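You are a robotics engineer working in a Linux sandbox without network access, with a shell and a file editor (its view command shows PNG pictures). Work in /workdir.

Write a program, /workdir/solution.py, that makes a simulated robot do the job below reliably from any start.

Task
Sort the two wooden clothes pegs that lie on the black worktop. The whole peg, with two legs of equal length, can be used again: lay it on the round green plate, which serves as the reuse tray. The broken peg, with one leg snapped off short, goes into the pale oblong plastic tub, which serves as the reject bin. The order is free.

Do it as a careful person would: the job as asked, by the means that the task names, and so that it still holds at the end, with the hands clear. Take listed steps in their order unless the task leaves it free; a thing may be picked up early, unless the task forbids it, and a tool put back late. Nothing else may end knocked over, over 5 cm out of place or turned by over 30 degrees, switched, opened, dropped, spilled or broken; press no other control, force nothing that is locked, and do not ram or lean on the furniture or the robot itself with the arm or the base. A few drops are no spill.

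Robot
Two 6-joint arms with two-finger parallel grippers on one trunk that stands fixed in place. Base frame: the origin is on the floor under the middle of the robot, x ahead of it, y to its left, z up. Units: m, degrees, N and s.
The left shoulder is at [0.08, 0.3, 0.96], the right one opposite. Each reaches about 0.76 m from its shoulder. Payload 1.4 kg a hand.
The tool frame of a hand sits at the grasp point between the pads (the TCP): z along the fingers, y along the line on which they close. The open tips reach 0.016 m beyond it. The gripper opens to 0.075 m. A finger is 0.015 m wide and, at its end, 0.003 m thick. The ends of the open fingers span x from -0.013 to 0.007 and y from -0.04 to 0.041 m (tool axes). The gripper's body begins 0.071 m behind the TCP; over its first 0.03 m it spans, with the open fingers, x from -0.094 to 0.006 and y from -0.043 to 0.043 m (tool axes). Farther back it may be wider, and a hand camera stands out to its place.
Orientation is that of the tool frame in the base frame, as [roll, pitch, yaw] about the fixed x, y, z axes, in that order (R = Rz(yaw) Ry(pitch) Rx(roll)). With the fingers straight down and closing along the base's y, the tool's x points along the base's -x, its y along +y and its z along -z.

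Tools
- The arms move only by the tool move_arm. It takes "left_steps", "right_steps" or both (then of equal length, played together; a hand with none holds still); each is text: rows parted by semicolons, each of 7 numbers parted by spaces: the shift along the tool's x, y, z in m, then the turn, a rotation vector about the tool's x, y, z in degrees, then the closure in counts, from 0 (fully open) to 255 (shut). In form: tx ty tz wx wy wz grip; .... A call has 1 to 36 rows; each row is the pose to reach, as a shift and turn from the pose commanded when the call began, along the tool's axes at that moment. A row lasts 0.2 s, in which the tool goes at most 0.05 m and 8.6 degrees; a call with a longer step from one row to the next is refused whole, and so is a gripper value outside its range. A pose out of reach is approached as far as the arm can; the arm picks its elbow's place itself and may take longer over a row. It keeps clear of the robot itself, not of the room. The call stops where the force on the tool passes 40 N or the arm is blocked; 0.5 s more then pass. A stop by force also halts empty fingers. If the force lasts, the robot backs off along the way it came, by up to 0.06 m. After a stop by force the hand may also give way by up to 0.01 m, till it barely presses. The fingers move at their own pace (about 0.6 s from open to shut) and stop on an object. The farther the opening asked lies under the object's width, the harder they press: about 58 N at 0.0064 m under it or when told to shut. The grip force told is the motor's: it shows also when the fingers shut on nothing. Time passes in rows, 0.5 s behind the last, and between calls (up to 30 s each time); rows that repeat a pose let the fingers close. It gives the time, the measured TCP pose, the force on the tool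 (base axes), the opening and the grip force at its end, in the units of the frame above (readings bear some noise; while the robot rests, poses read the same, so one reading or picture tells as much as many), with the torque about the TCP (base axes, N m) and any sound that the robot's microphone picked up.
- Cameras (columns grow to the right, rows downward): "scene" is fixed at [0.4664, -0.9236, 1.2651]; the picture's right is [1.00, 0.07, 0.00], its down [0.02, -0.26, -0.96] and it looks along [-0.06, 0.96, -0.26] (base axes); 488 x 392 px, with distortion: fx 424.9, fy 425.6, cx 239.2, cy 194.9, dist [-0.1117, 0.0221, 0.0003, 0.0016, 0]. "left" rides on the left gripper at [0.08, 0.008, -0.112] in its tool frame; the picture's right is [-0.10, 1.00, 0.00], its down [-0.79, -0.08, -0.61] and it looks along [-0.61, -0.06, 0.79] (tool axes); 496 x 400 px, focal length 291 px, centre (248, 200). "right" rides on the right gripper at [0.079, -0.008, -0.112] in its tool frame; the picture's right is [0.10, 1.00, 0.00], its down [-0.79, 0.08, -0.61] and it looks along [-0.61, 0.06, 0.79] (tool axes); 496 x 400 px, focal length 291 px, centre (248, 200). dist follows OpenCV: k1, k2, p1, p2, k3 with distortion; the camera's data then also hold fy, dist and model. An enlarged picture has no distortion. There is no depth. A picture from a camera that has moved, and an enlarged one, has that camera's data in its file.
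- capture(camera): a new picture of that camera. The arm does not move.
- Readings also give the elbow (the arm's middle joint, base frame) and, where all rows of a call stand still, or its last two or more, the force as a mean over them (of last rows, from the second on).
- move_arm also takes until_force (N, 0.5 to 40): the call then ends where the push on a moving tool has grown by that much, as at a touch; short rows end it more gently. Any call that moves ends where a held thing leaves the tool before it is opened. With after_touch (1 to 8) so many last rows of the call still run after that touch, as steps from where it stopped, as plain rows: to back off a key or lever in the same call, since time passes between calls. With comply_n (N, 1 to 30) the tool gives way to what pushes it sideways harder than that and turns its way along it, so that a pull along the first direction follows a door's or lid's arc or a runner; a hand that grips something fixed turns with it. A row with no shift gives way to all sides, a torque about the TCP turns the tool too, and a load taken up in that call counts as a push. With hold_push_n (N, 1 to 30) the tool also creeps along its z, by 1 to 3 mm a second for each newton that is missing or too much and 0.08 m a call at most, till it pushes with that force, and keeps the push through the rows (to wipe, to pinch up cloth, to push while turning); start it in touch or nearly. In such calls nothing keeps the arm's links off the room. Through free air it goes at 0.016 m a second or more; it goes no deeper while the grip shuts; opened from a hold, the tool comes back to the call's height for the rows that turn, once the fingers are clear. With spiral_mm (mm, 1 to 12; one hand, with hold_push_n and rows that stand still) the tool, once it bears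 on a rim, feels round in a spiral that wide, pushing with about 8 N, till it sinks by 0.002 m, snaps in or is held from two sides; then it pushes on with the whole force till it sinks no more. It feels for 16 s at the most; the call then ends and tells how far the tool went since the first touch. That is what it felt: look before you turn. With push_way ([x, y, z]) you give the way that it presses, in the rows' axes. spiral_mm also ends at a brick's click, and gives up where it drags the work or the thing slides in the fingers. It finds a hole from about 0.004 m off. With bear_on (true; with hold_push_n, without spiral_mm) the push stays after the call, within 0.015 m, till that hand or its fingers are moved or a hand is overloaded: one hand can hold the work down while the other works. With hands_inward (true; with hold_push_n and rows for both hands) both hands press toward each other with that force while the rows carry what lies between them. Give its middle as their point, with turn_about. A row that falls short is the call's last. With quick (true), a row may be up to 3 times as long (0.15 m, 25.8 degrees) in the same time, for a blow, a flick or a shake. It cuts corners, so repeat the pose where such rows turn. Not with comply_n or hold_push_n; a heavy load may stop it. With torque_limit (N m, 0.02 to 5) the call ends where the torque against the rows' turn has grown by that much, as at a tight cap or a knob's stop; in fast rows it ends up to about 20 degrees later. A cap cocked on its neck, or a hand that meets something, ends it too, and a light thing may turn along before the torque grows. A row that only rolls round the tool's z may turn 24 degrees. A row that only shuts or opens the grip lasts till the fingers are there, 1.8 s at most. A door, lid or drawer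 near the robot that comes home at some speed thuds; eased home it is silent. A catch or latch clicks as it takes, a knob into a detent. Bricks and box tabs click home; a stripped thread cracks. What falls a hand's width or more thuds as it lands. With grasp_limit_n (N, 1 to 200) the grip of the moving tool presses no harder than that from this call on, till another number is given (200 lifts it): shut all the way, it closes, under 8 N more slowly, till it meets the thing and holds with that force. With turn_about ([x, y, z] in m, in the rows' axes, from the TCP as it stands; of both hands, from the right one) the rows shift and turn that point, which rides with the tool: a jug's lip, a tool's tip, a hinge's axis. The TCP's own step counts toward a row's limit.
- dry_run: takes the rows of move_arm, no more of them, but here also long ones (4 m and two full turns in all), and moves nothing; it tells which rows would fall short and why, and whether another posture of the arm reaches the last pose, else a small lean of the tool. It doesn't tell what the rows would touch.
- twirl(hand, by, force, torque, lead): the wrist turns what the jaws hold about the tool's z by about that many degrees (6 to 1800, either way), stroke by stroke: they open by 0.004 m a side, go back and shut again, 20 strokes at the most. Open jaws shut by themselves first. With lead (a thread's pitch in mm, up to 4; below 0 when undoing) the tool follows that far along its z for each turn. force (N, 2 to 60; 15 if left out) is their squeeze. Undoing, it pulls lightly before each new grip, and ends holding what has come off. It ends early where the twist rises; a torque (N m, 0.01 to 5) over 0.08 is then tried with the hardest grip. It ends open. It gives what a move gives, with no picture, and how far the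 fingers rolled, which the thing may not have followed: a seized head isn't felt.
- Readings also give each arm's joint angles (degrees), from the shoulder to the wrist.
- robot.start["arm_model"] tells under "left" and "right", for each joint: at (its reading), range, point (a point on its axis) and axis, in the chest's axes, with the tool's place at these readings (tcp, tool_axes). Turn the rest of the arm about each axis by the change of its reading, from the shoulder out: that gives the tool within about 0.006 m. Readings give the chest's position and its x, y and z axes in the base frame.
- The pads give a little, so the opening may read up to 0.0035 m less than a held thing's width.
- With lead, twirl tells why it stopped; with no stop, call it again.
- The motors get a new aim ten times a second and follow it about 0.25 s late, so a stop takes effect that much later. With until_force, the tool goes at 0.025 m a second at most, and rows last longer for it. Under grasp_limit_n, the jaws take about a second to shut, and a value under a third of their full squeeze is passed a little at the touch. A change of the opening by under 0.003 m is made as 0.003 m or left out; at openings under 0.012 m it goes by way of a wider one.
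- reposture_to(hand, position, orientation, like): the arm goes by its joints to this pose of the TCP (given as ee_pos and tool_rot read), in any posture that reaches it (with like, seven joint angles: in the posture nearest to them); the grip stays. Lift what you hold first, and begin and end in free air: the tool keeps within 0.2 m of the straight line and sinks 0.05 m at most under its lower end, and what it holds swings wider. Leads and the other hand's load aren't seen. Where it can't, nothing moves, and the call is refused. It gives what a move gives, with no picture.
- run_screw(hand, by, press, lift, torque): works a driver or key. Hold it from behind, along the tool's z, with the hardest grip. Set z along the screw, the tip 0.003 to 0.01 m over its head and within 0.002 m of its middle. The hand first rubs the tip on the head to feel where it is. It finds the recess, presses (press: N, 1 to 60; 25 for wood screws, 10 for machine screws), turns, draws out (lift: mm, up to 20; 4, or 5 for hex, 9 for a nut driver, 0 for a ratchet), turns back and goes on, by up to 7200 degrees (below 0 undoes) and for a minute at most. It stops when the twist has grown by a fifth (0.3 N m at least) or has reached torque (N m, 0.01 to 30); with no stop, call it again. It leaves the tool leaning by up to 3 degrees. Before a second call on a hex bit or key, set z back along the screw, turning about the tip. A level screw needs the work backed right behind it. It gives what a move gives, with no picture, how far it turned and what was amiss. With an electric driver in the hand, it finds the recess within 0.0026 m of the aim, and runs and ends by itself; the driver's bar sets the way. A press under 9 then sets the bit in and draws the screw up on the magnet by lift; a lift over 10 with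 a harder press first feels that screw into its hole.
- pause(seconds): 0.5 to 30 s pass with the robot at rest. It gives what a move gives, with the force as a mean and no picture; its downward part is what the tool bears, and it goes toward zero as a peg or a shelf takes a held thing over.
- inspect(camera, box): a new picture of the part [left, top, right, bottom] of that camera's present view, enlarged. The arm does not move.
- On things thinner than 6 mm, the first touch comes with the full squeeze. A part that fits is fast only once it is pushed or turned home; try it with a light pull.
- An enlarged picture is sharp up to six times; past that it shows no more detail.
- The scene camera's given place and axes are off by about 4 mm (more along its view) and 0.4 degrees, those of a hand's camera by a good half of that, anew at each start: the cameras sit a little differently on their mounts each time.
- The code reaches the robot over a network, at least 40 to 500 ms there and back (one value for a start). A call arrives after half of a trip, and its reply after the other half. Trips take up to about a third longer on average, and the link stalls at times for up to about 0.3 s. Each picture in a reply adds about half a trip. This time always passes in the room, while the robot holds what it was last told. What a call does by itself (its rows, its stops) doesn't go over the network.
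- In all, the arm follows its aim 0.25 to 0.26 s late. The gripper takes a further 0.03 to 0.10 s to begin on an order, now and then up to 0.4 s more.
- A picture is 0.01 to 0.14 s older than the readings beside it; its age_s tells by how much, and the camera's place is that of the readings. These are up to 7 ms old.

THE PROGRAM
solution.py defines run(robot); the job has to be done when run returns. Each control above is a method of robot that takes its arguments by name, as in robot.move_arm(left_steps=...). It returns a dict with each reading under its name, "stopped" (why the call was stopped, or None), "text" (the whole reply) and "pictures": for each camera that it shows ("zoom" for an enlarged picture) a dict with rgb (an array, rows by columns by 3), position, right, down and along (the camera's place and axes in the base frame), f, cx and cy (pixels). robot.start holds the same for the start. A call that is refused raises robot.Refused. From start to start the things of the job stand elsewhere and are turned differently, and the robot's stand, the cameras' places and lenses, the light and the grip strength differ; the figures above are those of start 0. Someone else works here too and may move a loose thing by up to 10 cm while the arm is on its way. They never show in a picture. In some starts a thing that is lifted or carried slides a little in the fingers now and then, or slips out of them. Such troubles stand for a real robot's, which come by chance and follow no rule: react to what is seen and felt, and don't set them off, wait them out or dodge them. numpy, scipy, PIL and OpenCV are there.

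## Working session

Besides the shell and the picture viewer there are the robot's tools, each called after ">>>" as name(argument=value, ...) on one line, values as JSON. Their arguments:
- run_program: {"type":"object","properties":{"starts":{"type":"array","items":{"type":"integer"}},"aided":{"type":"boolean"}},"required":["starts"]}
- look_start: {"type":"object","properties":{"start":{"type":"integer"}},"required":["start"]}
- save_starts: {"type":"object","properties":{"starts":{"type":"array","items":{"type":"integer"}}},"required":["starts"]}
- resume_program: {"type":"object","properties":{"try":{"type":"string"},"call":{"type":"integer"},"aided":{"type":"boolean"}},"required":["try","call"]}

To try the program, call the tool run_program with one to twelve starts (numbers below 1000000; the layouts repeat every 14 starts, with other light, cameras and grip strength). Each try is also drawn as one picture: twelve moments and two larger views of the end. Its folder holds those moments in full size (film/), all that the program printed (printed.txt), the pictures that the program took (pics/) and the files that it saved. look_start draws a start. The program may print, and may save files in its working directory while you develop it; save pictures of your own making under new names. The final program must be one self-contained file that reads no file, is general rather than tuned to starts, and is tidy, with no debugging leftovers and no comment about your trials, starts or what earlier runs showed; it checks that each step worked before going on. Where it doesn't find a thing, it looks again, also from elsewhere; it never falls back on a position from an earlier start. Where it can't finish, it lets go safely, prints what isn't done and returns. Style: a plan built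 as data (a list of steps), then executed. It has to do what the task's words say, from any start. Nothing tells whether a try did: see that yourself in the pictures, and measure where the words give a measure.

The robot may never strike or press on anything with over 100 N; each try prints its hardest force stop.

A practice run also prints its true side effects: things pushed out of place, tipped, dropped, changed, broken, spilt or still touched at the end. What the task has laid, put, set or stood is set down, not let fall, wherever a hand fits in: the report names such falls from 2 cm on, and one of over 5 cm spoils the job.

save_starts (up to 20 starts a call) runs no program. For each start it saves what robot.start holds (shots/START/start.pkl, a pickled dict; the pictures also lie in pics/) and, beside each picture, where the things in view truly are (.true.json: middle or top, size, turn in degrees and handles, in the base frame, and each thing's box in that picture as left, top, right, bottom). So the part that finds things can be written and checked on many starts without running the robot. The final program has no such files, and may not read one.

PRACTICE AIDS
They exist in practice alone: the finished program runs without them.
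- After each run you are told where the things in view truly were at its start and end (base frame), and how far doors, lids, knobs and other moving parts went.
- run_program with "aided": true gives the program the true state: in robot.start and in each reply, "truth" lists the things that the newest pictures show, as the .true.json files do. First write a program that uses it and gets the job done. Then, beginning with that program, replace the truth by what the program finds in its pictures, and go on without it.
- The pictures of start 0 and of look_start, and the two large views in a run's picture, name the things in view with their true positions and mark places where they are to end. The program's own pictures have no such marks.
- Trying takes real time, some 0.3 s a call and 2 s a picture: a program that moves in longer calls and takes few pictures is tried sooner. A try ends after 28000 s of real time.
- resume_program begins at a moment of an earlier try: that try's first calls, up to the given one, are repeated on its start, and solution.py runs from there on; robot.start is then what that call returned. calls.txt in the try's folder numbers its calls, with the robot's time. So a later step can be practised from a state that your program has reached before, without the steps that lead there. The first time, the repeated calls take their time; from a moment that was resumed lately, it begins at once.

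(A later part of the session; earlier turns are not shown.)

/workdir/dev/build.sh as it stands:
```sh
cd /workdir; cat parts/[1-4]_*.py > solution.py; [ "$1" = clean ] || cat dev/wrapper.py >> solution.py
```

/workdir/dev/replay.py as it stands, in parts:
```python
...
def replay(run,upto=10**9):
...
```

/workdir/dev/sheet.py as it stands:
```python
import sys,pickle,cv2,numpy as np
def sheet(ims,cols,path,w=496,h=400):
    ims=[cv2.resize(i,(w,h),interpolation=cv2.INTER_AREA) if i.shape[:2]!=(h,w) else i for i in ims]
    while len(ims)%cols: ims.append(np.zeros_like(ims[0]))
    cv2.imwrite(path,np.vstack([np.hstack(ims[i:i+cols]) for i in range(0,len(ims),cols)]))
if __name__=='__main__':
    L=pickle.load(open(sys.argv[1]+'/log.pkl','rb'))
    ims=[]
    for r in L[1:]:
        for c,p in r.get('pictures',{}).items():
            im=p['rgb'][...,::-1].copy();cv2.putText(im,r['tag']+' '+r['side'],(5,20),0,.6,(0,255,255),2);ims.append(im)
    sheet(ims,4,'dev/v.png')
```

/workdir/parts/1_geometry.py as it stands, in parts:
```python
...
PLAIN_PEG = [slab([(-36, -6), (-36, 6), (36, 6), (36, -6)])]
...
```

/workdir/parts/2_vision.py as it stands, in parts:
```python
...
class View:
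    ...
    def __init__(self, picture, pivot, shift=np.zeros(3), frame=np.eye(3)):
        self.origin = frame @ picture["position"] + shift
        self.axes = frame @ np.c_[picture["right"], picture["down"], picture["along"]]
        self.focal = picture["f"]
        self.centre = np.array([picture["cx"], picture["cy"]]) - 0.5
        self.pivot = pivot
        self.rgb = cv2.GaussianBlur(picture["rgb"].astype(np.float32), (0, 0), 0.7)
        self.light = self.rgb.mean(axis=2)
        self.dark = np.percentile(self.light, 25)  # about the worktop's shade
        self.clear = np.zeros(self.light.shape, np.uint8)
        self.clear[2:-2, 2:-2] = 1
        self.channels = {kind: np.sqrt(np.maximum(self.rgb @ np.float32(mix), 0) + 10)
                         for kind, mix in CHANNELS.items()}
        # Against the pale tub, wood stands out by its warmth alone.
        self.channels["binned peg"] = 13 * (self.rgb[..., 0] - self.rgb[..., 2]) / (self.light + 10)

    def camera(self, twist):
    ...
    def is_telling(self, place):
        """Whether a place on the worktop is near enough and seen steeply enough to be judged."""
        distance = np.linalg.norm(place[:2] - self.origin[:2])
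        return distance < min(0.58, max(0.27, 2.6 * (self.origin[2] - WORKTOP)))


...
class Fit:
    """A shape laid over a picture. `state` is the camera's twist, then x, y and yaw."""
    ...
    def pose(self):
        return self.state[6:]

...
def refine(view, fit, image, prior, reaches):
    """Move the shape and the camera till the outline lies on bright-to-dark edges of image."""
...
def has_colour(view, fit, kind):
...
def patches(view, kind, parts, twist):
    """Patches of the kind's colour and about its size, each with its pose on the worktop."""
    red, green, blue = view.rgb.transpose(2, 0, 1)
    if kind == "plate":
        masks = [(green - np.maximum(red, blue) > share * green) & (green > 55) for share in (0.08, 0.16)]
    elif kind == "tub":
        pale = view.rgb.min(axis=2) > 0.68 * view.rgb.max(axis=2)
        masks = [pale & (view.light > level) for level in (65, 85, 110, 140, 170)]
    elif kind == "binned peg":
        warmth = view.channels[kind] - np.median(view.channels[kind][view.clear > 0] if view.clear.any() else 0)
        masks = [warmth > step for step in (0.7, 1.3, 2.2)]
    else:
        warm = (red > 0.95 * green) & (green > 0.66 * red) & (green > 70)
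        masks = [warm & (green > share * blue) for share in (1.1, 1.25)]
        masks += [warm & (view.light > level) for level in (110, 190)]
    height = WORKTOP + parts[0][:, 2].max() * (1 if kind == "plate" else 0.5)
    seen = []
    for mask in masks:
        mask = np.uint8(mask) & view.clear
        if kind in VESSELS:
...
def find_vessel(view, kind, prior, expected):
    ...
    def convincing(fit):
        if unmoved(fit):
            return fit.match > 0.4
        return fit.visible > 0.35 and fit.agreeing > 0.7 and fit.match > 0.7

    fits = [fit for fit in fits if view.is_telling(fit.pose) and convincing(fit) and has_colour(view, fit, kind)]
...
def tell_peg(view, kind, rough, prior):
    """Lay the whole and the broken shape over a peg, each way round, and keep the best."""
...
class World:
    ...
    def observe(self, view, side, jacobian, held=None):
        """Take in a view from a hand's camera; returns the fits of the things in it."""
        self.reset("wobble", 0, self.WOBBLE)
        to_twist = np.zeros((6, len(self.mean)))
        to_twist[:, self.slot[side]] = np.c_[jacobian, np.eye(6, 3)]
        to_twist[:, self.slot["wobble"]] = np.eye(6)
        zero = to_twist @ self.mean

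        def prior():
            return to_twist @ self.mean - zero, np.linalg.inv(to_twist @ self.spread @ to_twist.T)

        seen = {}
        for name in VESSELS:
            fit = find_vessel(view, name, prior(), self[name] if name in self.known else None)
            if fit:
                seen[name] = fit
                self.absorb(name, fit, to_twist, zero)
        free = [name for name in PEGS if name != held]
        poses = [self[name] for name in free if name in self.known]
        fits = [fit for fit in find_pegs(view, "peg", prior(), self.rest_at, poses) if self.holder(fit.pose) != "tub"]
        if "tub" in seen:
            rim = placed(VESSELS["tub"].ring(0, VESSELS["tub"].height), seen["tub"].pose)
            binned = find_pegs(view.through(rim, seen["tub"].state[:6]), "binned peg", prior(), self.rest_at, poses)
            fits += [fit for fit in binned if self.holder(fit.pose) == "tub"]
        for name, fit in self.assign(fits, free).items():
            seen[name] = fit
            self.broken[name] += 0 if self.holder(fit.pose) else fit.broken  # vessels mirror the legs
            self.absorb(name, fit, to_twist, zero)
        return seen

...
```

>>> resume_program(try="009_start11", call=56, aided=true)

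```text
start 11: the program ran to its end; ended at 131 s after 24 calls; force stops 0; side effects: peg is still touched; picture: runs/010_start11/film.png
truly, at the start (base frame, m): wooden clothes peg middle [0.472, 0.159, 0.914], turned -122.0 degrees; side plate top [0.514, 0.003, 0.915], turned -92.0 degrees; broken clothes peg middle [0.418, -0.225, 0.915], turned 175.0 degrees; empty food tub middle [0.611, -0.226, 0.94], turned -84.0 degrees; hob front left knob middle [0.46, 0.5, 0.93], turned to 0.0 degrees (shut 0.0, open 160.0); hob back left knob middle [0.577, 0.5, 0.93], turned to 0.0 degrees (shut 0.0, open 160.0); double oven main temperature dial middle [0.35, 0.575, 0.798], turned to 0.0 degrees (shut 0.0, open 260.0); side plate middle [0.514, 0.003, 0.921], turned -92.0 degrees; wooden canister lid middle [0.738, 0.216, 1.034], turned -90.0 degrees; orange canister middle [0.738, 0.216, 0.971], turned -76.0 degrees
truly, at the end (base frame, m): wooden clothes peg middle [0.52, -0.002, 0.919], turned 146.0 degrees; side plate top [0.514, 0.003, 0.915], turned -92.0 degrees; broken clothes peg middle [0.551, -0.233, 0.99], turned -174.0 degrees; empty food tub middle [0.611, -0.226, 0.94], turned -84.0 degrees; side plate middle [0.514, 0.003, 0.921], turned -92.0 degrees; electric kettle middle [0.705, -0.447, 1.024], turned 90.0 degrees; kettle base middle [0.705, -0.478, 0.921], turned 90.0 degrees; kettle lid middle [0.704, -0.475, 1.125], turned to -0.0 degrees (shut 0.0, open 82.0); wooden canister lid middle [0.738, 0.018, 1.034], turned -90.0 degrees; orange canister middle [0.738, 0.018, 0.971], turned -76.0 degrees; kettle switch middle [0.802, -0.423, 0.948], turned to 0.0 degrees (shut 0.0, open 14.0); pan top drawer middle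 [0.569, -0.009, 0.744], slid to 0.0 (shut 0.0, open 0.445); hob front left knob middle [0.46, 0.5, 0.93], turned to 0.0 degrees (shut 0.0, open 160.0); kettle cord middle [0.87, -0.349, 0.974]; wooden canister lid middle [0.738, 0.117, 1.034], turned -90.0 degrees; espresso machine cord middle [0.898, -0.417, 0.949]
truly, parts that move: hob front left knob turns from 0 (shut) to 160 (open) degrees: 0 at the start, 0 to 0 on the way, 0 at the end; hob back left knob turns from 0 (shut) to 160 (open) degrees: 0 at the start, 0 to 0 on the way, 0 at the end; double oven main temperature dial turns from 0 (shut) to 260 (open) degrees: 0 at the start, 0 to 0 on the way, 0 at the end; pan top drawer slides from 0 (shut) to 445 (open) mm: 0 at the start, 0 to 0 on the way, 0 at the end; hob back right knob turns from 0 (shut) to 160 (open) degrees: 0 at the start, 0 to 0 on the way, 0 at the end; hob front right knob turns from 0 (shut) to 160 (open) degrees: 0 at the start, 0 to 0 on the way, 0 at the end; pan middle drawer slides from 0 (shut) to 445 (open) mm: 0 at the start, 0 to 0 on the way, 0 at the end; kettle lid turns from 0 (shut) to 82 (open) degrees: -0 at the start, -0 to -0 on the way, -0 at the end
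A 107.8 [0.6009, -0.2241, 1.0342] [177.3, 36.3, -175.2] [-11.6, -0.5, -4.7] [7.5, 47.7, 0.0, 28.7, 67.3, 88.9, 2.1] None
    true [([0.59, -0.227, 0.979], 2), ([0.611, -0.226, 0.94], 0)]
p 109.6 [0.5994, -0.2244, 1.0256] [177.4, 34.7, -175.1] [-7.6, -1.2, -3.8] [7.5, 48.9, 0.0, 27.8, 68.5, 88.9, 2.1] None
    true [([0.595, -0.226, 0.993], 5), ([0.611, -0.226, 0.94], 0)]
p 111.3 [0.5994, -0.2244, 1.0256] [177.4, 34.7, -175.2] [-7.5, -0.7, -3.5] [7.5, 48.9, 0.0, 27.8, 68.5, 88.9, 2.1] None
    true [([0.595, -0.226, 0.993], 5), ([0.611, -0.226, 0.94], 0)]
p 112.9 [0.5995, -0.2245, 1.0256] [177.4, 34.8, -175.2] [-7.3, -0.9, -3.2] [7.5, 48.9, 0.0, 27.8, 68.5, 88.9, 2.1] None
    true [([0.595, -0.226, 0.993], 5), ([0.611, -0.226, 0.94], 0)]
p 114.6 [0.5995, -0.2245, 1.0257] [177.4, 34.8, -175.2] [-6.7, -1.1, -3.9] [7.4, 49.0, 0.0, 27.7, 68.5, 88.9, 2.1] None
    true [([0.595, -0.226, 0.993], 5), ([0.611, -0.226, 0.94], 0)]
p 116.3 [0.5995, -0.2245, 1.0257] [177.4, 34.8, -175.2] [-7.2, -0.4, -2.9] [7.4, 49.0, 0.0, 27.7, 68.5, 88.9, 2.1] None
    true [([0.596, -0.226, 0.993], 5), ([0.611, -0.226, 0.94], 0)]
p 120.4 [0.5996, -0.2246, 1.0257] [177.4, 34.8, -175.2] [-5.7, -1.5, -2.9] [7.4, 49.0, 0.0, 27.7, 68.5, 88.9, 2.1] None
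    true [([0.596, -0.227, 0.993], 5), ([0.611, -0.226, 0.94], 0)]
B 124.0 [0.5464, -0.2314, 1.0188] [177.5, 33.6, -175.1] [7.4, 1.7, 4.2] [7.4, 28.9, 0.0, 62.9, 54.4, 88.9, 2.2] None
    true [([0.559, -0.232, 1.004], 3), ([0.611, -0.226, 0.94], 0)]
p 125.8 [0.5449, -0.2318, 1.0161] [177.5, 33.1, -175.1] [7.0, 1.3, 3.4] [7.4, 28.9, 0.0, 63.4, 54.5, 88.9, 2.2] None
    true [([0.551, -0.233, 0.99], 1), ([0.611, -0.226, 0.94], 0)]
p 127.5 [0.5448, -0.2318, 1.0161] [177.5, 33.1, -175.1] [8.2, 1.2, 3.1] [7.4, 28.9, 0.0, 63.4, 54.5, 88.9, 2.1] None
    true [([0.551, -0.233, 0.99], 1), ([0.611, -0.226, 0.94], 0)]
p 129.1 [0.5447, -0.2318, 1.0161] [177.5, 33.1, -175.1] [7.5, 1.3, 2.5] [7.4, 28.9, 0.0, 63.4, 54.5, 88.9, 2.1] None
    true [([0.551, -0.233, 0.99], 1), ([0.611, -0.226, 0.94], 0)]
p 130.7 [0.5447, -0.2319, 1.016] [177.5, 33.1, -175.1] [7.3, 1.3, 3.2] [7.4, 28.9, 0.0, 63.5, 54.5, 88.9, 2.1] None
    true [([0.551, -0.233, 0.99], 1), ([0.611, -0.226, 0.94], 0)]
```

```bash
cd /workdir && export OMP_NUM_THREADS=1 OPENBLAS_NUM_THREADS=1 && python - <<'E'
import pickle
log=pickle.load(open('runs/009_start11/log.pkl','rb'))
a=log[57]['args']['right_steps']; b=log[59]['args']['right_steps']
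open('solution.py','w').write(f'''
import numpy as np
A={a!r}
def rows(s): return np.array([[float(x) for x in r.split()] for r in s.split(';')])
def text(R): return '; '.join(' '.join('%.5f'%v for v in r[:6])+' 255' for r in R)
def slow(R,k):
    R=np.vstack([np.zeros(7),R]); t=np.linspace(0,len(R)-1,int((len(R)-1)*k)+1)[1:]
    return np.column_stack([np.interp(t,np.arange(len(R)),c) for c in R.T])
def back(R):
    return np.vstack([R[::-1][2:],np.zeros((2,7))])-R[-1]
def show(tag,r):
    if 'right_ee_pos' in r: print(tag,r['time'],r['right_ee_pos'],r['right_tool_rot'][1],r['right_ft_force'],r['right_joint angles'][1:5],r.get('stopped'))
def look(robot,n=1):
    out=[]
    for i in range(n):
        r=robot.capture(camera='right')
        out+=['%.3f,%.3f'%(t['centre'][0],t['centre'][2]) for t in r['truth'] if 'broken' in t['name']]
    print('    true',*out)
def run(robot):
    R=rows(A)
    for k in (1,1,1.5,2.5):
        show('A%s'%k,robot.move_arm(right_steps=text(slow(R,k)))); look(robot,7)
        show('B%s'%k,robot.move_arm(right_steps=text(slow(back(R),k)))); look(robot,7)
''')
E
```

```text
(no output)
```

>>> resume_program(try="009_start11", call=56, aided=true)

```text
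start 11: the program ran to its end; ended at 161 s after 64 calls; force stops 0; side effects: peg is still touched; picture: runs/011_start11/film.png
truly, at the start (base frame, m): wooden clothes peg middle [0.472, 0.159, 0.914], turned -122.0 degrees; side plate top [0.514, 0.003, 0.915], turned -92.0 degrees; broken clothes peg middle [0.418, -0.225, 0.915], turned 175.0 degrees; empty food tub middle [0.611, -0.226, 0.94], turned -84.0 degrees; hob front left knob middle [0.46, 0.5, 0.93], turned to 0.0 degrees (shut 0.0, open 160.0); hob back left knob middle [0.577, 0.5, 0.93], turned to 0.0 degrees (shut 0.0, open 160.0); double oven main temperature dial middle [0.35, 0.575, 0.798], turned to 0.0 degrees (shut 0.0, open 260.0); side plate middle [0.514, 0.003, 0.921], turned -92.0 degrees; wooden canister lid middle [0.738, 0.216, 1.034], turned -90.0 degrees; orange canister middle [0.738, 0.216, 0.971], turned -76.0 degrees
truly, at the end (base frame, m): wooden clothes peg middle [0.52, -0.002, 0.919], turned 146.0 degrees; side plate top [0.514, 0.003, 0.915], turned -92.0 degrees; broken clothes peg middle [0.549, -0.233, 0.986], turned -173.0 degrees; empty food tub middle [0.611, -0.226, 0.94], turned -84.0 degrees; side plate middle [0.514, 0.003, 0.921], turned -92.0 degrees; electric kettle middle [0.705, -0.447, 1.024], turned 90.0 degrees; kettle base middle [0.705, -0.478, 0.921], turned 90.0 degrees; kettle lid middle [0.704, -0.475, 1.125], turned to -0.0 degrees (shut 0.0, open 82.0); wooden canister lid middle [0.738, 0.018, 1.034], turned -90.0 degrees; orange canister middle [0.738, 0.018, 0.971], turned -76.0 degrees; kettle switch middle [0.802, -0.423, 0.948], turned to 0.0 degrees (shut 0.0, open 14.0); pan top drawer middle [0.569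, -0.009, 0.744], slid to 0.0 (shut 0.0, open 0.445); hob front left knob middle [0.46, 0.5, 0.93], turned to 0.0 degrees (shut 0.0, open 160.0); kettle cord middle [0.87, -0.349, 0.974]; espresso machine cord middle [0.898, -0.417, 0.949]; wooden canister lid middle [0.738, 0.117, 1.034], turned -90.0 degrees
truly, parts that move: hob front left knob turns from 0 (shut) to 160 (open) degrees: 0 at the start, 0 to 0 on the way, 0 at the end; hob back left knob turns from 0 (shut) to 160 (open) degrees: 0 at the start, 0 to 0 on the way, 0 at the end; double oven main temperature dial turns from 0 (shut) to 260 (open) degrees: 0 at the start, 0 to 0 on the way, 0 at the end; kettle lid turns from 0 (shut) to 82 (open) degrees: -0 at the start, -0 to -0 on the way, -0 at the end; kettle switch turns from 0 (shut) to 14 (open) degrees: 0 at the start, 0 to 0 on the way, 0 at the end; pan top drawer slides from 0 (shut) to 445 (open) mm: 0 at the start, 0 to 0 on the way, 0 at the end
A1 107.8 [0.6015, -0.224, 1.035] 36.5 [-11.6, -1.0, -4.3] [47.7, 0.0, 28.5, 67.2] None
    true 0.589,0.977 0.593,0.987 0.595,0.992 0.595,0.993 0.595,0.993 0.595,0.993 0.595,0.993
B1 113.8 [0.5443, -0.2313, 1.0187] 33.0 [7.7, 1.7, 4.2] [29.1, 0.0, 62.4, 55.4] None
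    true 0.560,1.010 0.554,0.998 0.549,0.990 0.548,0.989 0.548,0.989 0.548,0.989 0.548,0.989
A1 119.7 [0.6042, -0.2242, 1.0396] 37.4 [1.1, -0.3, 4.4] [48.4, 0.0, 26.6, 67.6] None
    true 0.590,0.973 0.590,0.980 0.594,0.987 0.595,0.992 0.595,0.992 0.595,0.992 0.595,0.992
B1 125.6 [0.5447, -0.2314, 1.0184] 33.0 [8.2, 1.7, 3.8] [29.2, 0.0, 62.4, 55.3] None
    true 0.560,1.009 0.553,0.996 0.549,0.989 0.549,0.989 0.549,0.989 0.549,0.989 0.549,0.989
A1.5 132.6 [0.5988, -0.2251, 1.0215] 34.2 [-9.5, -0.9, -4.9] [48.7, 0.0, 29.0, 68.0] None
    true 0.595,0.989 0.596,0.991 0.596,0.991 0.596,0.991 0.596,0.991 0.596,0.991 0.596,0.991
B1.5 139.7 [0.5436, -0.2311, 1.0144] 32.7 [6.6, 2.0, 1.9] [29.0, 0.0, 63.5, 54.7] None
    true 0.550,0.988 0.550,0.988 0.550,0.988 0.550,0.988 0.550,0.988 0.550,0.988 0.550,0.988
A2.5 149.3 [0.5959, -0.2254, 1.0129] 32.4 [-23.8, -4.0, -13.3] [49.6, 0.0, 28.8, 69.1] None
    true 0.590,0.979 0.590,0.979 0.590,0.979 0.590,0.979 0.590,0.979 0.590,0.979 0.590,0.979
B2.5 158.6 [0.5427, -0.2312, 1.0131] 32.9 [5.8, 0.5, 2.5] [28.4, 0.0, 64.7, 53.9] None
    true 0.549,0.986 0.549,0.986 0.549,0.986 0.549,0.986 0.549,0.986 0.549,0.986 0.549,0.986
```

```bash
cd /workdir && export OMP_NUM_THREADS=1 OPENBLAS_NUM_THREADS=1 && sh dev/build.sh && cat dev/replay.py dev/binned.py dev/show.py dev/pick.py; grep -n "look" runs/009_start12/notes.txt | sed -n 18,45p | cut -c1-200
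```

```text
import sys,time,pickle,glob,os;sys.path.insert(0,'/workdir/dev')
os.environ['OMP_NUM_THREADS']='1';os.environ['OPENBLAS_NUM_THREADS']='1'
exec(open('/workdir/parts/1_geometry.py').read()+open('/workdir/parts/2_vision.py').read())
cv2.setNumThreads(1)
from sheet import sheet
NAMES={'side plate':'plate','empty food tub':'tub','wooden clothes peg':'whole','broken clothes peg':'broken'}
def draw(view,pic,seen,label):
    im=pic['rgb'][...,::-1].copy()
    for n,f in seen.items():
        for q in view.project(outline(view,f)[0],f.state[:6]): cv2.circle(im,(int(q[0]+.5),int(q[1]+.5)),1,(255,0,255),-1)
    cv2.putText(im,label,(5,390),0,.6,(0,255,255),2);return im
def replay(run,upto=10**9):
    L=pickle.load(open('/workdir/runs/'+run+'/log.pkl','rb'));ch={s:Chain(L[0],s) for s in SIDES};W=World(ch);T={};out=[];lastheld=None
    for i,r in enumerate(L[:upto+1]):
        for t in r.get('truth',[]):
            if t['name'] in NAMES and 'centre' in t: T[NAMES[t['name']]]=np.r_[t['centre'][:2],np.radians(t['yaw']),t['centre'][2]]
        if 'joints' not in r: continue
        side=r['side'];pic=r['pictures'][side];t0=time.process_time()
        held=None
        if r['held']:
            tip=ch[side].forward(r['joints'],W[side])[0]
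            held=lastheld or W.peg('whole' if 'whole' in T and np.linalg.norm(T['whole'][:2]-tip[:2])<.03 else 'broken')
            W.reset(held,np.r_[tip[:2],0],World.UNKNOWN)
        if lastheld and not held:
            k='whole' if lastheld==W.peg('whole') else 'broken'
            W.reset(lastheld,T[k][:3]+[.004,-.003,.04],[.01,.01,.2])
        lastheld=held
        view,J=hand_view(pic,ch[side],r['joints'],W[side],r['opening'],r['load'])
        seen=W.observe(view,side,J,held);o=[];rec={}
        for n,f in seen.items():
            k=n if n in VESSELS else min([k for k in ('whole','broken') if k in T] or [None],key=lambda k:np.linalg.norm(T[k][:2]-W[n][:2]) if k else 0)
            d=W[n]-T[k][:3] if k in T else W[n]
            rec[n]=(k,d,f.visible,f.agreeing,f.match,f.strain,f.broken)
            o.append('%s%s(%.0f,%.0f,%s|%.0f %.0f %.0f s%.0f%s)'%((k or 'pe')[:2],'' if n in VESSELS else n[0],d[0]*1e3,d[1]*1e3,'' if n=='plate' else '%.0f'%np.degrees(wrap(d[2],np.pi)),f.visible*100,f.agreeing*100,f.match*100,f.strain,'' if n in VESSELS else ' b%.2f'%f.broken))
        out.append(dict(run=run,i=i,text='%3d %s%s %.1fs '%(i,side[0],'H' if held else ' ',time.process_time()-t0)+' '.join(o),im=draw(view,pic,seen,run.replace('start','')+' %d'%i),rec=rec,T=dict(T),tip=view.pivot,held=held))
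    return out
def job(a):
    run,_,n=a.partition(':');return replay(run,int(n or 10**9))
if __name__=='__main__':
    from multiprocessing import Pool
    q='-q' in sys.argv;A=[a for a in sys.argv[1:] if a!='-q']
    R=Pool(min(len(A),os.cpu_count())).map(job,A,1);pickle.dump(R,open('/workdir/dev/ims.pkl','wb'))
    if not q:
      for o in R:
        print(o[0]['run'])
        for x in o: print(x['text'])
import pickle
for o in pickle.load(open('/workdir/dev/ims.pkl','rb')):
    print(o[0]['run'],' '.join('%d:%s'%(x['i'],''.join('m%.0f/a%.0f/v%.0f'%(v[4]*100,v[3]*100,v[2]*100) for v in x['rec'].values() if v[0]=='broken') or ('-' if 'tub' in x['rec'] else '.')) for x in o if 'broken' in x['T'] and .917<x['T']['broken'][3]<.925 and not x['held']))
import sys,pickle;sys.path.insert(0,'/workdir/dev')
from sheet import sheet
R={(x['run'],x['i']):x for o in pickle.load(open('/workdir/dev/ims.pkl','rb')) for x in o}
ims=[R[a.split(':')[0],int(i)]['im'] for a in sys.argv[1:] for i in a.split(':')[1].split(',')]
sheet(ims,min(4,len(ims)),'/workdir/dev/v.png')
import sys,pickle,cv2,numpy as np
sys.path.insert(0,'/workdir/dev')
from sheet import sheet
import glob
# usage: pick.py 008_start1:64,66 ...
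ims=[]
for a in sys.argv[1:]:
    run,ids=a.split(':');L=pickle.load(open('/workdir/runs/%s/log.pkl'%run,'rb'))
    for i in ids.split(','):
        for c,p in L[int(i)]['pictures'].items():
            im=p['rgb'][...,::-1].copy();cv2.putText(im,run.replace('start','')+' '+i+' '+c,(5,390),0,.6,(0,255,255),2);ims.append(im)
sheet(ims,min(4,len(ims)),'/workdir/dev/v.png')
29: 45  87.7 look r [ 0.377 -0.196  0.929] tu(0.520,-0.175,-18|30 93 93 s0) fi(0.378,-0.197,344|100 97 94 s0 b0.53)
33: 52 102.2 look r [ 0.465 -0.163  0.994] pl(0.492,0.037,12|22 100 95 s0) tu(0.522,-0.174,-18|73 100 95 s0)
35: 54 106.6 look r [ 0.52  -0.173  0.998] tu(0.525,-0.174,-18|60 100 95 s2)
36: 56 109.5 look r [ 0.52  -0.173  0.972] tu(0.526,-0.173,-18|77 94 95 s0)
37: 58 112.4 look r [ 0.525 -0.173  0.953] tu(0.527,-0.174,-18|79 96 94 s0)
38: 60 115.2 look r [ 0.526 -0.175  0.935] tu(0.527,-0.174,-18|79 94 94 s0)
40: 64 121.4 look r [ 0.526 -0.174  0.916] tu(0.527,-0.174,-18|76 97 94 s0)
43: 68 128.8 look r [ 0.526 -0.174  1.003] tu(0.529,-0.171,-18|57 100 96 s3)
44: 70 134.1 look r [ 0.251 -0.311  1.103] pl(0.493,0.037,12|73 100 95 s3) tu(0.526,-0.170,-18|92 100 96 s2)
45: 72 137.8 look r [ 0.258 -0.161  1.108] pl(0.492,0.033,12|86 100 95 s0) tu(0.524,-0.172,-18|97 100 95 s1) se(0.494,0.035,329|100 72 85 s0 b-0.03)
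46: 74 142.0 look r [ 0.252 -0.31   1.113] pl(0.492,0.033,12|70 100 95 s0) tu(0.522,-0.173,-19|100 100 96 s0)
47: 76 144.6 look l [0.252 0.31  1.112] pl(0.492,0.037,16|100 100 94 s0) se(0.493,0.032,329|100 92 88 s0 b-0.04)
48: 78 148.4 look l [0.257 0.16  1.108] pl(0.492,0.037,14|81 100 95 s0) tu(0.521,-0.171,-18|100 100 95 s1) se(0.494,0.033,329|100 100 91 s0 b-0.04)
49: 80 152.3 look l [0.251 0.31  1.111] pl(0.492,0.038,15|100 100 94 s0) se(0.494,0.032,329|100 100 89 s0 b-0.04)
50: 82 156.3 look r [ 0.308 -0.201  1.033] pl(0.492,0.036,13|64 100 95 s0) tu(0.522,-0.170,-18|44 100 95 s0) se(0.493,0.041,326|90 80 83 s0 b-0.02)
51: 84 160.8 look r [ 0.26  -0.421  1.089] tu(0.520,-0.171,-18|72 100 95 s0)
52: 86 164.0 look r [ 0.253 -0.31   1.112] pl(0.491,0.035,13|73 100 95 s0) tu(0.520,-0.172,-18|98 100 96 s0) se(0.493,0.039,326|100 60 69 s0 b-0.01)
53: 88 167.9 look l [0.306 0.202 1.03 ] pl(0.492,0.035,11|43 100 94 s0) tu(0.519,-0.171,-18|53 98 94 s0)
54: 90 172.3 look l [0.26  0.419 1.089]
55: 92 175.8 look l [0.252 0.309 1.111] pl(0.492,0.036,14|100 100 94 s0) se(0.495,0.029,330|100 98 87 s0 b-0.04)
56: 94 180.5 look r [ 0.416 -0.103  1.051] pl(0.493,0.036,14|91 98 96 s1) tu(0.521,-0.170,-18|100 97 97 s1) se(0.492,0.038,327|100 99 92 s0 b-0.08)
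57: 96 184.9 look r [ 0.438 -0.319  1.05 ] pl(0.492,0.035,14|23 95 88 s0) tu(0.522,-0.172,-18|100 99 93 s1) fi(0.534,-0.154,161|50 86 92 s0 b-0.06)
58: 98 189.2 look r [ 0.253 -0.311  1.112] pl(0.492,0.034,14|74 100 95 s0) tu(0.521,-0.172,-19|100 100 96 s0)
60:100 193.0 look r [ 0.255 -0.163  1.108] pl(0.491,0.034,14|84 100 96 s0) tu(0.520,-0.172,-19|92 100 95 s1) fi(0.553,-0.177,79|38 84 90 s0 b-0.01) se(0.492,0.037,509|100 68 81 s0 b-0.02)
61:102 197.0 look r [ 0.251 -0.311  1.11 ] pl(0.490,0.034,15|71 100 95 s0) tu(0.519,-0.172,-19|99 100 96 s0)
62:104 201.1 look l [0.258 0.161 1.109] pl(0.490,0.036,-3|82 100 95 s0) tu(0.519,-0.170,-18|100 100 95 s1) se(0.492,0.034,688|100 98 92 s0 b-0.03)
63:106 205.0 look l [0.252 0.31  1.111] pl(0.491,0.037,-3|100 100 94 s0) se(0.492,0.032,329|100 96 87 s0 b-0.03)
```

```bash
cd /workdir && export OMP_NUM_THREADS=1 OPENBLAS_NUM_THREADS=1 && python dev/pick.py 009_start12:64,68,96,100 && python - <<'E'
import pickle,numpy as np,cv2
L=pickle.load(open('/workdir/runs/009_start12/log.pkl','rb'))
im=L[68]['pictures']['right']['rgb']
print(im[150:260:8,248].tolist())
print(im[170,225:275:3].tolist())
E
```

```text
[[255, 255, 255], [254, 252, 254], [255, 255, 255], [252, 252, 253], [255, 255, 255], [137, 132, 126], [90, 84, 76], [99, 91, 83], [87, 80, 75], [83, 74, 70], [92, 85, 75], [75, 66, 61], [70, 60, 56], [53, 45, 44]]
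[[254, 254, 254], [254, 255, 255], [254, 255, 255], [252, 252, 252], [249, 249, 251], [253, 254, 255], [254, 255, 253], [255, 255, 255], [254, 253, 254], [252, 253, 253], [255, 255, 255], [255, 255, 255], [255, 255, 255], [255, 255, 255], [255, 255, 255], [255, 255, 255], [251, 250, 250]]
```

View /workdir/dev/v.png

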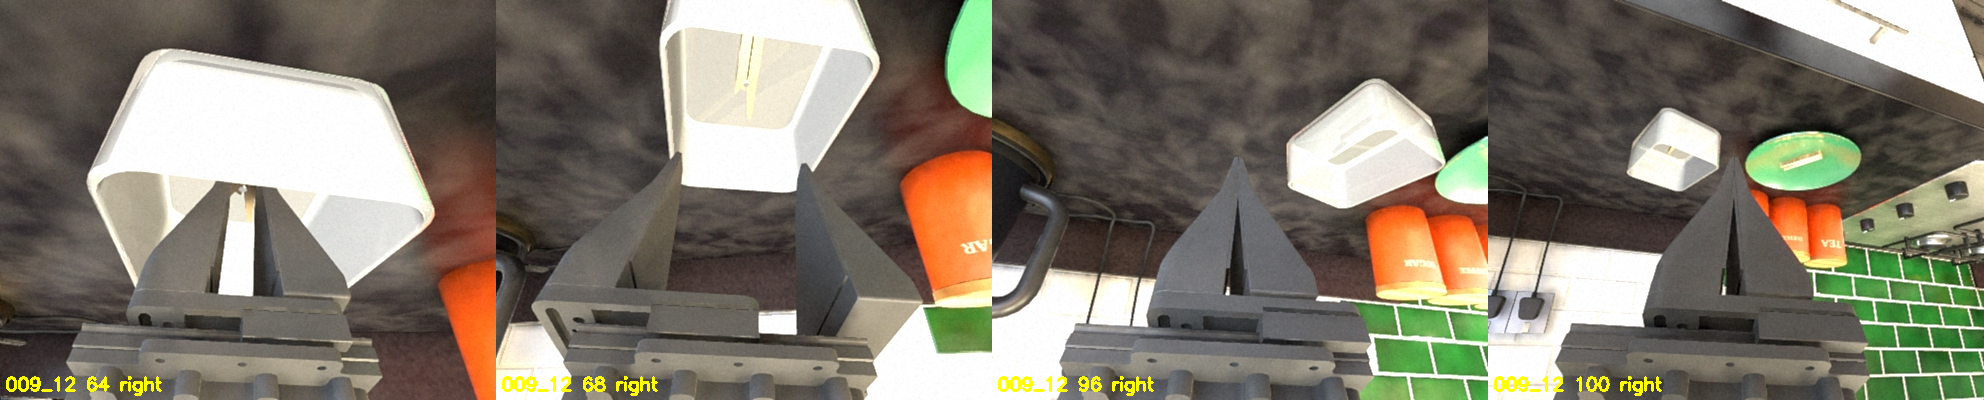

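```bash
cd /workdir && export OMP_NUM_THREADS=1 OPENBLAS_NUM_THREADS=1 && python dev/replay.py -q 007_start0 008_start{1..6} 009_start{7,8,9,10,12,13} && python dev/binned.py && python - <<'E'
import pickle,numpy as np,cv2
L=pickle.load(open('/workdir/runs/009_start12/log.pkl','rb'))
im=cv2.GaussianBlur(L[68]['pictures']['right']['rgb'],(0,0),.7)
print(im[60,225:280:3].tolist())
E
```

```text
007_start0 64:m91/a97/v100
008_start1 66:m84/a97/v80 68:- 70:- 73:. 75:. 78:- 80:- 82:m93/a100/v42 84:m85/a100/v33 86:- 89:- 91:. 93:- 95:. 97:. 100:- 102:- 105:. 107:- 109:- 112:- 114:- 117:. 119:- 121:- 124:- 126:- 129:. 131:- 133:- 136:- 138:- 141:. 143:- 145:- 148:- 150:- 153:. 155:. 158:- 160:- 162:m93/a100/v42 164:m84/a100/v33 167:. 169:- 171:- 174:- 176:- 179:. 181:- 183:- 186:- 188:- 191:. 193:- 195:- 198:- 200:-
008_start2 59:m77/a95/v48 61:- 63:- 66:. 68:- 71:. 73:- 75:- 77:- 79:- 82:- 84:. 86:- 88:- 90:. 93:- 95:. 97:- 99:- 101:. 103:- 105:- 107:- 110:. 112:- 115:. 117:- 119:- 121:. 123:- 125:- 127:. 129:- 131:- 134:. 136:- 139:- 141:. 143:- 145:- 147:. 149:- 151:-
008_start3 68:m87/a99/v66 70:- 72:- 75:. 77:. 80:- 82:- 84:m95/a100/v35 86:m93/a100/v34 88:- 91:- 93:. 95:- 97:. 99:. 102:- 104:. 106:- 108:- 110:. 112:- 114:- 116:. 118:- 120:- 122:. 124:- 126:- 128:. 130:- 132:- 134:. 136:- 138:- 140:. 142:- 144:-
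008_start4 59:m91/a94/v100 61:m86/a97/v54 63:m84/a100/v50 66:. 68:- 71:m89/a96/v71 73:m93/a92/v44 75:. 77:m94/a89/v68 79:m91/a93/v88 82:- 84:. 86:- 88:. 90:. 93:m84/a100/v56 95:. 97:m81/a98/v54 99:m80/a95/v51 101:. 103:m90/a98/v52 105:m88/a98/v54 107:. 109:m89/a98/v54 111:m82/a97/v54 113:. 115:m82/a93/v54 117:m89/a100/v54 119:. 121:m88/a100/v55 123:m88/a97/v54 125:. 127:m86/a100/v55 129:m80/a97/v54 131:. 133:m84/a94/v55 135:m89/a97/v55
008_start5 88:m92/a87/v100 90:- 92:- 95:. 97:. 100:- 102:- 104:- 106:- 108:- 111:. 113:. 115:- 117:. 119:. 122:- 124:- 127:. 129:. 132:- 134:- 136:- 138:m72/a88/v35 140:- 143:. 145:. 147:- 149:. 151:. 154:- 156:- 159:. 161:. 164:- 166:- 168:- 170:m95/a100/v40 172:- 175:. 177:. 179:- 181:. 183:. 186:- 188:- 191:. 193:. 196:- 198:- 200:- 202:m94/a100/v43 204:- 207:. 209:. 211:- 213:. 215:. 218:- 220:- 223:. 225:. 228:- 230:- 232:- 234:m94/a100/v43 236:- 239:. 241:. 243:- 245:. 247:. 250:- 252:- 255:. 257:. 260:- 262:- 264:- 266:m72/a88/v35 268:- 271:. 273:. 275:- 277:. 279:. 282:- 284:- 287:. 289:. 292:- 294:- 296:- 298:m95/a98/v44 300:- 303:. 305:. 307:- 309:. 311:. 314:- 316:- 319:. 321:. 324:- 326:- 328:- 330:m69/a84/v32 332:- 335:. 337:. 339:- 341:. 343:. 346:- 348:- 351:. 353:. 356:- 358:- 360:- 362:m94/a96/v44 364:- 367:. 369:. 371:- 373:. 375:. 378:- 380:- 383:. 385:. 388:- 390:- 392:- 394:- 396:- 399:. 401:. 403:- 405:. 407:. 410:- 412:- 415:. 417:. 420:- 422:- 424:- 426:m94/a100/v44 428:- 431:. 433:. 435:- 437:. 439:. 442:- 444:- 447:. 449:. 452:- 454:- 456:- 458:m95/a100/v41 460:- 463:. 465:. 467:- 469:. 471:. 474:- 476:- 479:. 481:. 484:- 486:- 488:- 490:m95/a100/v45 492:- 495:. 497:. 499:- 501:. 503:. 506:- 508:- 511:. 513:. 516:- 518:- 520:- 522:m72/a81/v42 524:- 527:. 529:. 531:- 533:. 535:.
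008_start6 61:m89/a93/v100 63:- 65:- 68:. 70:. 73:- 75:- 77:- 79:m93/a100/v35 81:- 84:. 86:. 88:- 90:. 92:. 95:- 97:. 99:- 101:- 103:. 105:- 107:- 109:- 112:. 114:. 117:. 119:- 121:- 123:. 125:- 127:- 130:. 132:. 135:- 137:. 139:- 141:- 143:- 146:. 148:. 151:. 153:- 155:- 157:. 159:- 161:-
009_start7 67:m89/a96/v100 69:- 71:- 73:- 75:-
009_start8 68:m87/a91/v83 70:- 72:- 74:- 76:.
009_start9 65:m87/a99/v73 67:- 69:- 71:. 73:.
009_start10 66:m82/a94/v93 68:- 70:- 72:. 74:.
009_start12 68:- 70:- 72:- 74:- 76:. 78:- 80:. 82:- 84:- 86:- 88:- 90:. 92:. 94:- 96:m92/a86/v50 98:- 100:m90/a84/v38 102:- 104:- 106:.
009_start13 72:m87/a78/v100 74:- 76:- 78:- 80:.
[[231, 224, 206], [230, 223, 206], [231, 223, 205], [233, 227, 208], [233, 225, 207], [234, 223, 200], [249, 246, 211], [254, 254, 231], [254, 254, 231], [243, 240, 204], [244, 241, 201], [253, 253, 223], [252, 253, 221], [253, 250, 216], [245, 233, 210], [244, 236, 213], [244, 236, 212], [244, 236, 214], [245, 237, 215]]
```

```bash
cd /workdir && export OMP_NUM_THREADS=1 OPENBLAS_NUM_THREADS=1 && sed -n 145,162p parts/2_vision.py && cat > dev/chan.py <<'E'
import sys,pickle;sys.path.insert(0,'/workdir/dev')
exec(open('/workdir/parts/1_geometry.py').read()+open('/workdir/parts/2_vision.py').read())
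from sheet import sheet
C={'007_start0':64,'008_start1':66,'008_start2':59,'008_start3':68,'008_start4':59,'008_start5':88,'008_start6':61,'009_start7':67,'009_start8':68,'009_start9':65,'009_start10':66,'009_start12':68,'009_start13':72}
rows=[]
for run,i in C.items():
    L=pickle.load(open('/workdir/runs/%s/log.pkl'%run,'rb'));im=list(L[i]['pictures'].values())[0]['rgb'][0:170,175:325]
    f=cv2.GaussianBlur(im.astype(np.float32),(0,0),.7);l=f.mean(2)+10
    col=[im[...,::-1]]
    for mix in [(1,0,-1),(0,1,-1),(-.5,1.5,-1),(-1,2,-1)]:
        c=13*(f@np.float32(mix))/l; c=c-np.median(c)
        col.append(np.repeat(np.uint8(np.clip(90+c*70,0,255))[...,None],3,2))
    rows.append(np.vstack(col))
cv2.imwrite('/workdir/dev/v.png',np.hstack(rows))
E
python dev/chan.py
```

```text
        if found.sum() < 15:
            return fit

        origin, axes = view.camera(state[:6])
        local = (points - origin) @ axes
        pull = np.c_[normals, -np.sum(normals * local[:, :2], axis=1) / local[:, 2]]
        pull = view.focal / local[:, 2:] * pull @ axes.T
        rows = np.c_[-pull, -np.cross(points - view.pivot - state[:3], pull), pull[:, :2],
                     np.cross(points - np.r_[state[6:8], 0], pull)[:, 2]]
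        noise = max(0.7, 0.0005 * view.focal / local[:, 2].mean())
        change = np.zeros(9)
        for _ in range(4):
            left = misses - rows @ change
            weights = found / (1 + (left / max(noise, reach / 3)) ** 2) * 15 / len(points) / noise ** 2
            normal = (rows.T * weights) @ rows + block_diag(stiffness, np.diag([400, 400, 20]))
            change = np.linalg.solve(normal, (rows.T * weights) @ misses
                                     + np.r_[stiffness @ (mean - state[:6]), 0, 0, 0])
        values = np.sqrt(weights) * (misses + rows @ state)
```

View /workdir/dev/v.png

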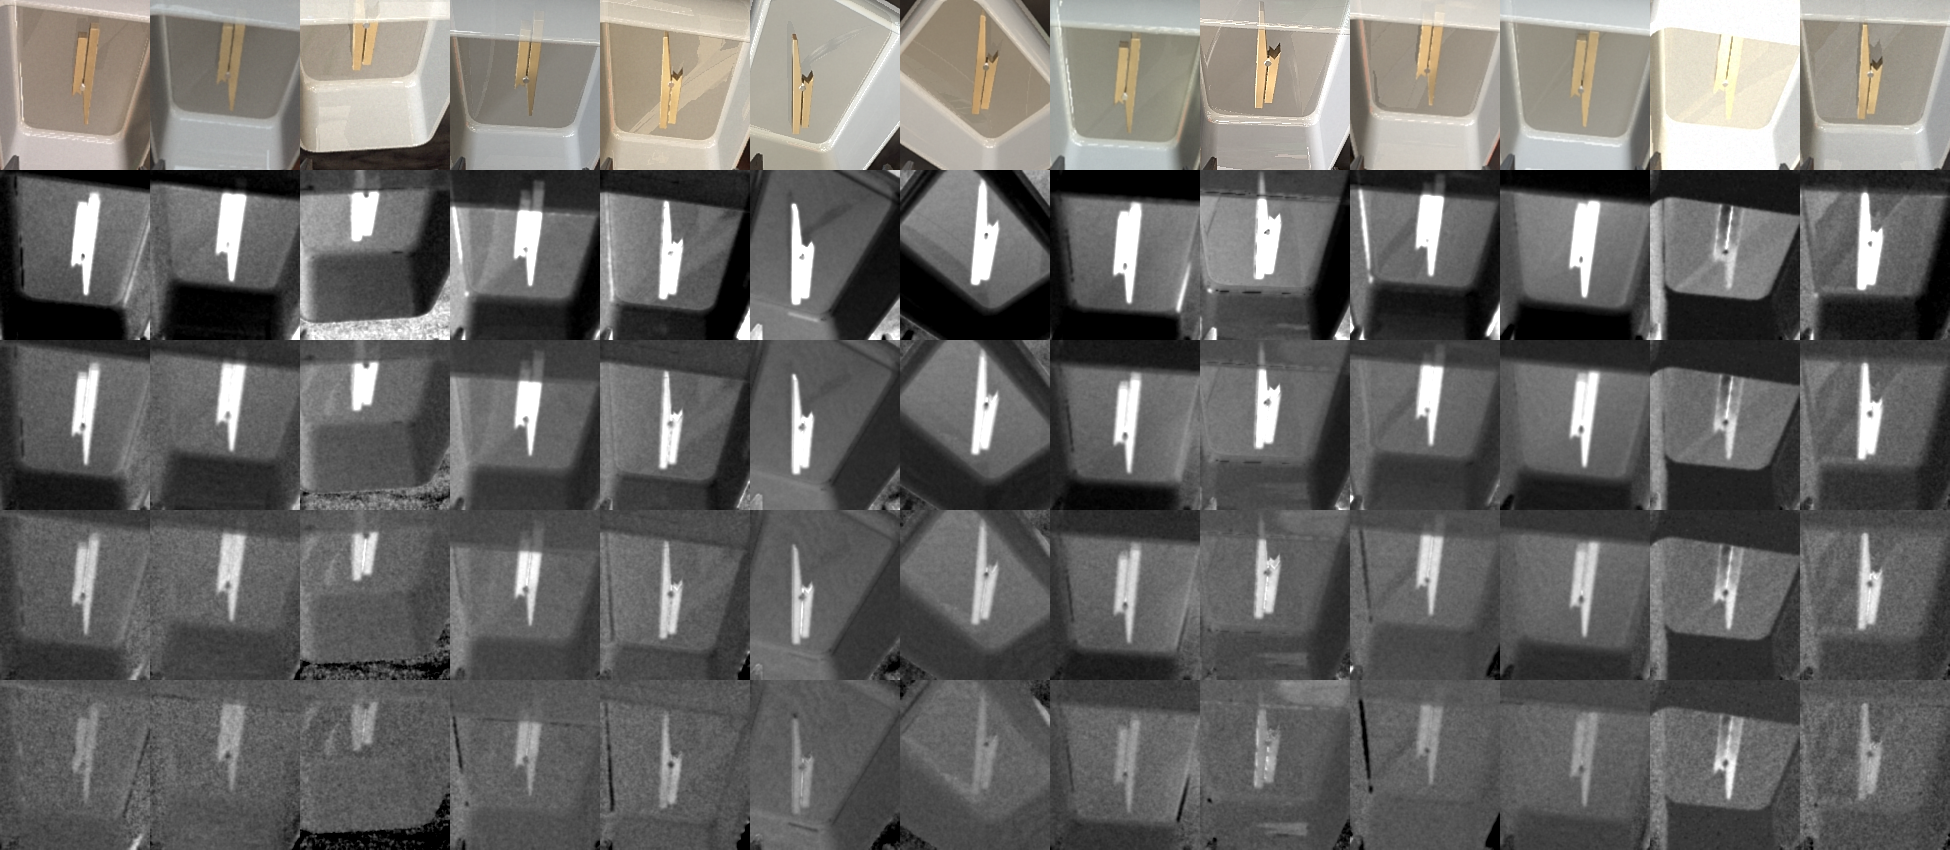

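```bash
cd /workdir && export OMP_NUM_THREADS=1 OPENBLAS_NUM_THREADS=1 && python - <<'E'
p='parts/2_vision.py'; s=open(p).read()
s=s.replace('''        # Against the pale tub, wood stands out by its warmth alone.
        self.channels["binned peg"] = 13 * (self.rgb[..., 0] - self.rgb[..., 2]) / (self.light + 10)
''','''        # Against the pale tub, wood stands out by its yellowness alone.
        self.channels["binned peg"] = self.rgb @ np.float32([-7, 29, -22]) / (self.light + 10)
''')
s=s.replace('''        warmth = view.channels[kind] - np.median(view.channels[kind][view.clear > 0] if view.clear.any() else 0)
        masks = [warmth > step for step in (0.7, 1.3, 2.2)]
''','''        usual = np.median(view.channels[kind][view.clear > 0]) if view.clear.any() else 0
        masks = [view.channels[kind] > usual + step for step in (0.7, 1.2, 1.7, 2.4)]
''')
s=s.replace('''        if "tub" in seen:
            rim''','''        if "tub" in seen and np.linalg.norm(view.origin[:2] - self["tub"][:2]) < 0.2:
            rim''')
s=s.replace('''        return fit.visible > 0.35 and fit.agreeing > 0.7 and fit.match > 0.7
''','''        near = expected is None or np.linalg.norm(fit.pose[:2] - expected[:2]) < 0.15
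        return near and fit.visible > 0.35 and fit.agreeing > 0.7 and fit.match > 0.7
''')
open(p,'w').write(s)
E
python dev/replay.py -q 007_start0 008_start1:90 008_start2:80 008_start3:90 008_start4:90 008_start5:180 008_start6:90 009_start{7,8,9,10,12,13} && python dev/binned.py
```

```text
007_start0 64:m89/a86/v100
008_start1 66:m78/a80/v74 68:- 70:- 73:. 75:. 78:- 80:- 82:- 84:- 86:- 89:-
008_start2 59:m81/a96/v47 61:- 63:- 66:. 68:- 71:. 73:- 75:- 77:- 79:-
008_start3 68:m87/a97/v66 70:- 72:- 75:. 77:. 80:- 82:- 84:- 86:- 88:-
008_start4 59:m89/a93/v100 61:- 63:- 66:. 68:- 71:- 73:- 75:. 77:m92/a92/v68 79:- 82:- 84:. 86:- 88:. 90:.
008_start5 88:m91/a86/v100 90:- 92:- 95:. 97:. 100:- 102:- 104:- 106:- 108:- 111:. 113:. 115:- 117:. 119:. 122:- 124:- 127:. 129:. 132:- 134:- 136:- 138:- 140:- 143:. 145:. 147:- 149:. 151:. 154:- 156:- 159:. 161:. 164:- 166:- 168:- 170:- 172:- 175:. 177:. 179:-
008_start6 61:m89/a94/v100 63:- 65:- 68:. 70:. 73:- 75:- 77:- 79:- 81:- 84:. 86:. 88:- 90:.
009_start7 67:m88/a95/v100 69:- 71:- 73:- 75:-
009_start8 68:m87/a90/v83 70:- 72:- 74:- 76:.
009_start9 65:m87/a100/v72 67:- 69:- 71:. 73:.
009_start10 66:m82/a90/v93 68:- 70:- 72:. 74:.
009_start12 68:- 70:- 72:- 74:- 76:. 78:- 80:. 82:- 84:- 86:- 88:- 90:. 92:. 94:- 96:- 98:- 100:- 102:- 104:- 106:.
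009_start13 72:m88/a82/v96 74:- 76:- 78:- 80:.
```

```bash
cd /workdir && export OMP_NUM_THREADS=1 OPENBLAS_NUM_THREADS=1 && cat > dev/dbg.py <<'E'
import sys,pickle;sys.path.insert(0,'/workdir/dev')
exec(open('/workdir/dev/replay.py').read().split("def job")[0])
run,i=sys.argv[1].split(':');i=int(i)
_fp=find_pegs; calls=[]
def find_pegs(view,kind,prior,rest_at,expected):
    calls.append((view,kind,prior,rest_at,expected)); return _fp(view,kind,prior,rest_at,expected)
replay(run,i)
view,kind,prior,rest_at,expected=[c for c in calls if c[1]==(sys.argv[2] if len(sys.argv)>2 else 'binned peg')][-1]
starts = [refine(view, Fit(PLAIN_PEG, np.r_[prior[0], pose], rest_at(pose)), view.channels[kind], prior, (9, 6)) for pose in expected]
for pose, patch, size in patches(view, kind, PLAIN_PEG, prior[0]):
    starts.append(refine(view, Fit(PLAIN_PEG, np.r_[prior[0], pose], rest_at(pose)), patch, prior, size * np.array([0.6, 0.3, 0.15])))
for f in starts:
    g=tell_peg(view,kind,f,prior)
    print(np.round(f.pose,3),'v%.2f a%.2f'%(f.visible,f.agreeing),has_colour(view,f,kind),'->',np.round(g.pose,3),'v%.2f a%.2f m%.2f s%.0f'%(g.visible,g.agreeing,g.match,g.strain),has_colour(view,g,kind),view.is_telling(g.pose))
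E
python dev/dbg.py 009_start12:68; sed -n 138,146p parts/2_vision.py
```

```text
[ 0.534 -0.18  -0.195] v0.88 a0.24 True -> [ 0.536 -0.177  2.978] v0.98 a0.41 m0.34 s0 True True
[0.496 0.03  5.748] v0.00 a0.00 False -> [0.496 0.03  5.748] v0.00 a0.00 m0.00 s0 False True
[ 0.528 -0.172  2.903] v0.76 a0.29 True -> [ 0.526 -0.174  2.891] v0.84 a0.62 m0.37 s0 True True
[ 0.524 -0.221  2.81 ] v0.57 a0.69 True -> [ 0.522 -0.223  2.878] v0.58 a0.31 m0.50 s0 True True
[ 0.521 -0.173  2.993] v0.70 a0.32 True -> [ 0.521 -0.172  2.888] v0.79 a0.65 m0.37 s0 True True
        lines = pixels[:, None] + steps[:, None] * normals[:, None]
        drop = sample(image, lines - 0.8 * normals[:, None]) - sample(image, lines + 0.8 * normals[:, None])
        drop *= view.shows(lines + 2 * normals[:, None]) & view.shows(lines - 2 * normals[:, None])
        best = np.argmax(drop * (1 - 0.4 * (steps / reach) ** 2), axis=1)
        misses = steps[best]
        visible = view.shows(pixels + 2 * normals) & view.shows(pixels - 2 * normals)
        found = visible & (drop[np.arange(len(best)), best] > 0.35)
        if found.sum() < 15:
            return fit
```

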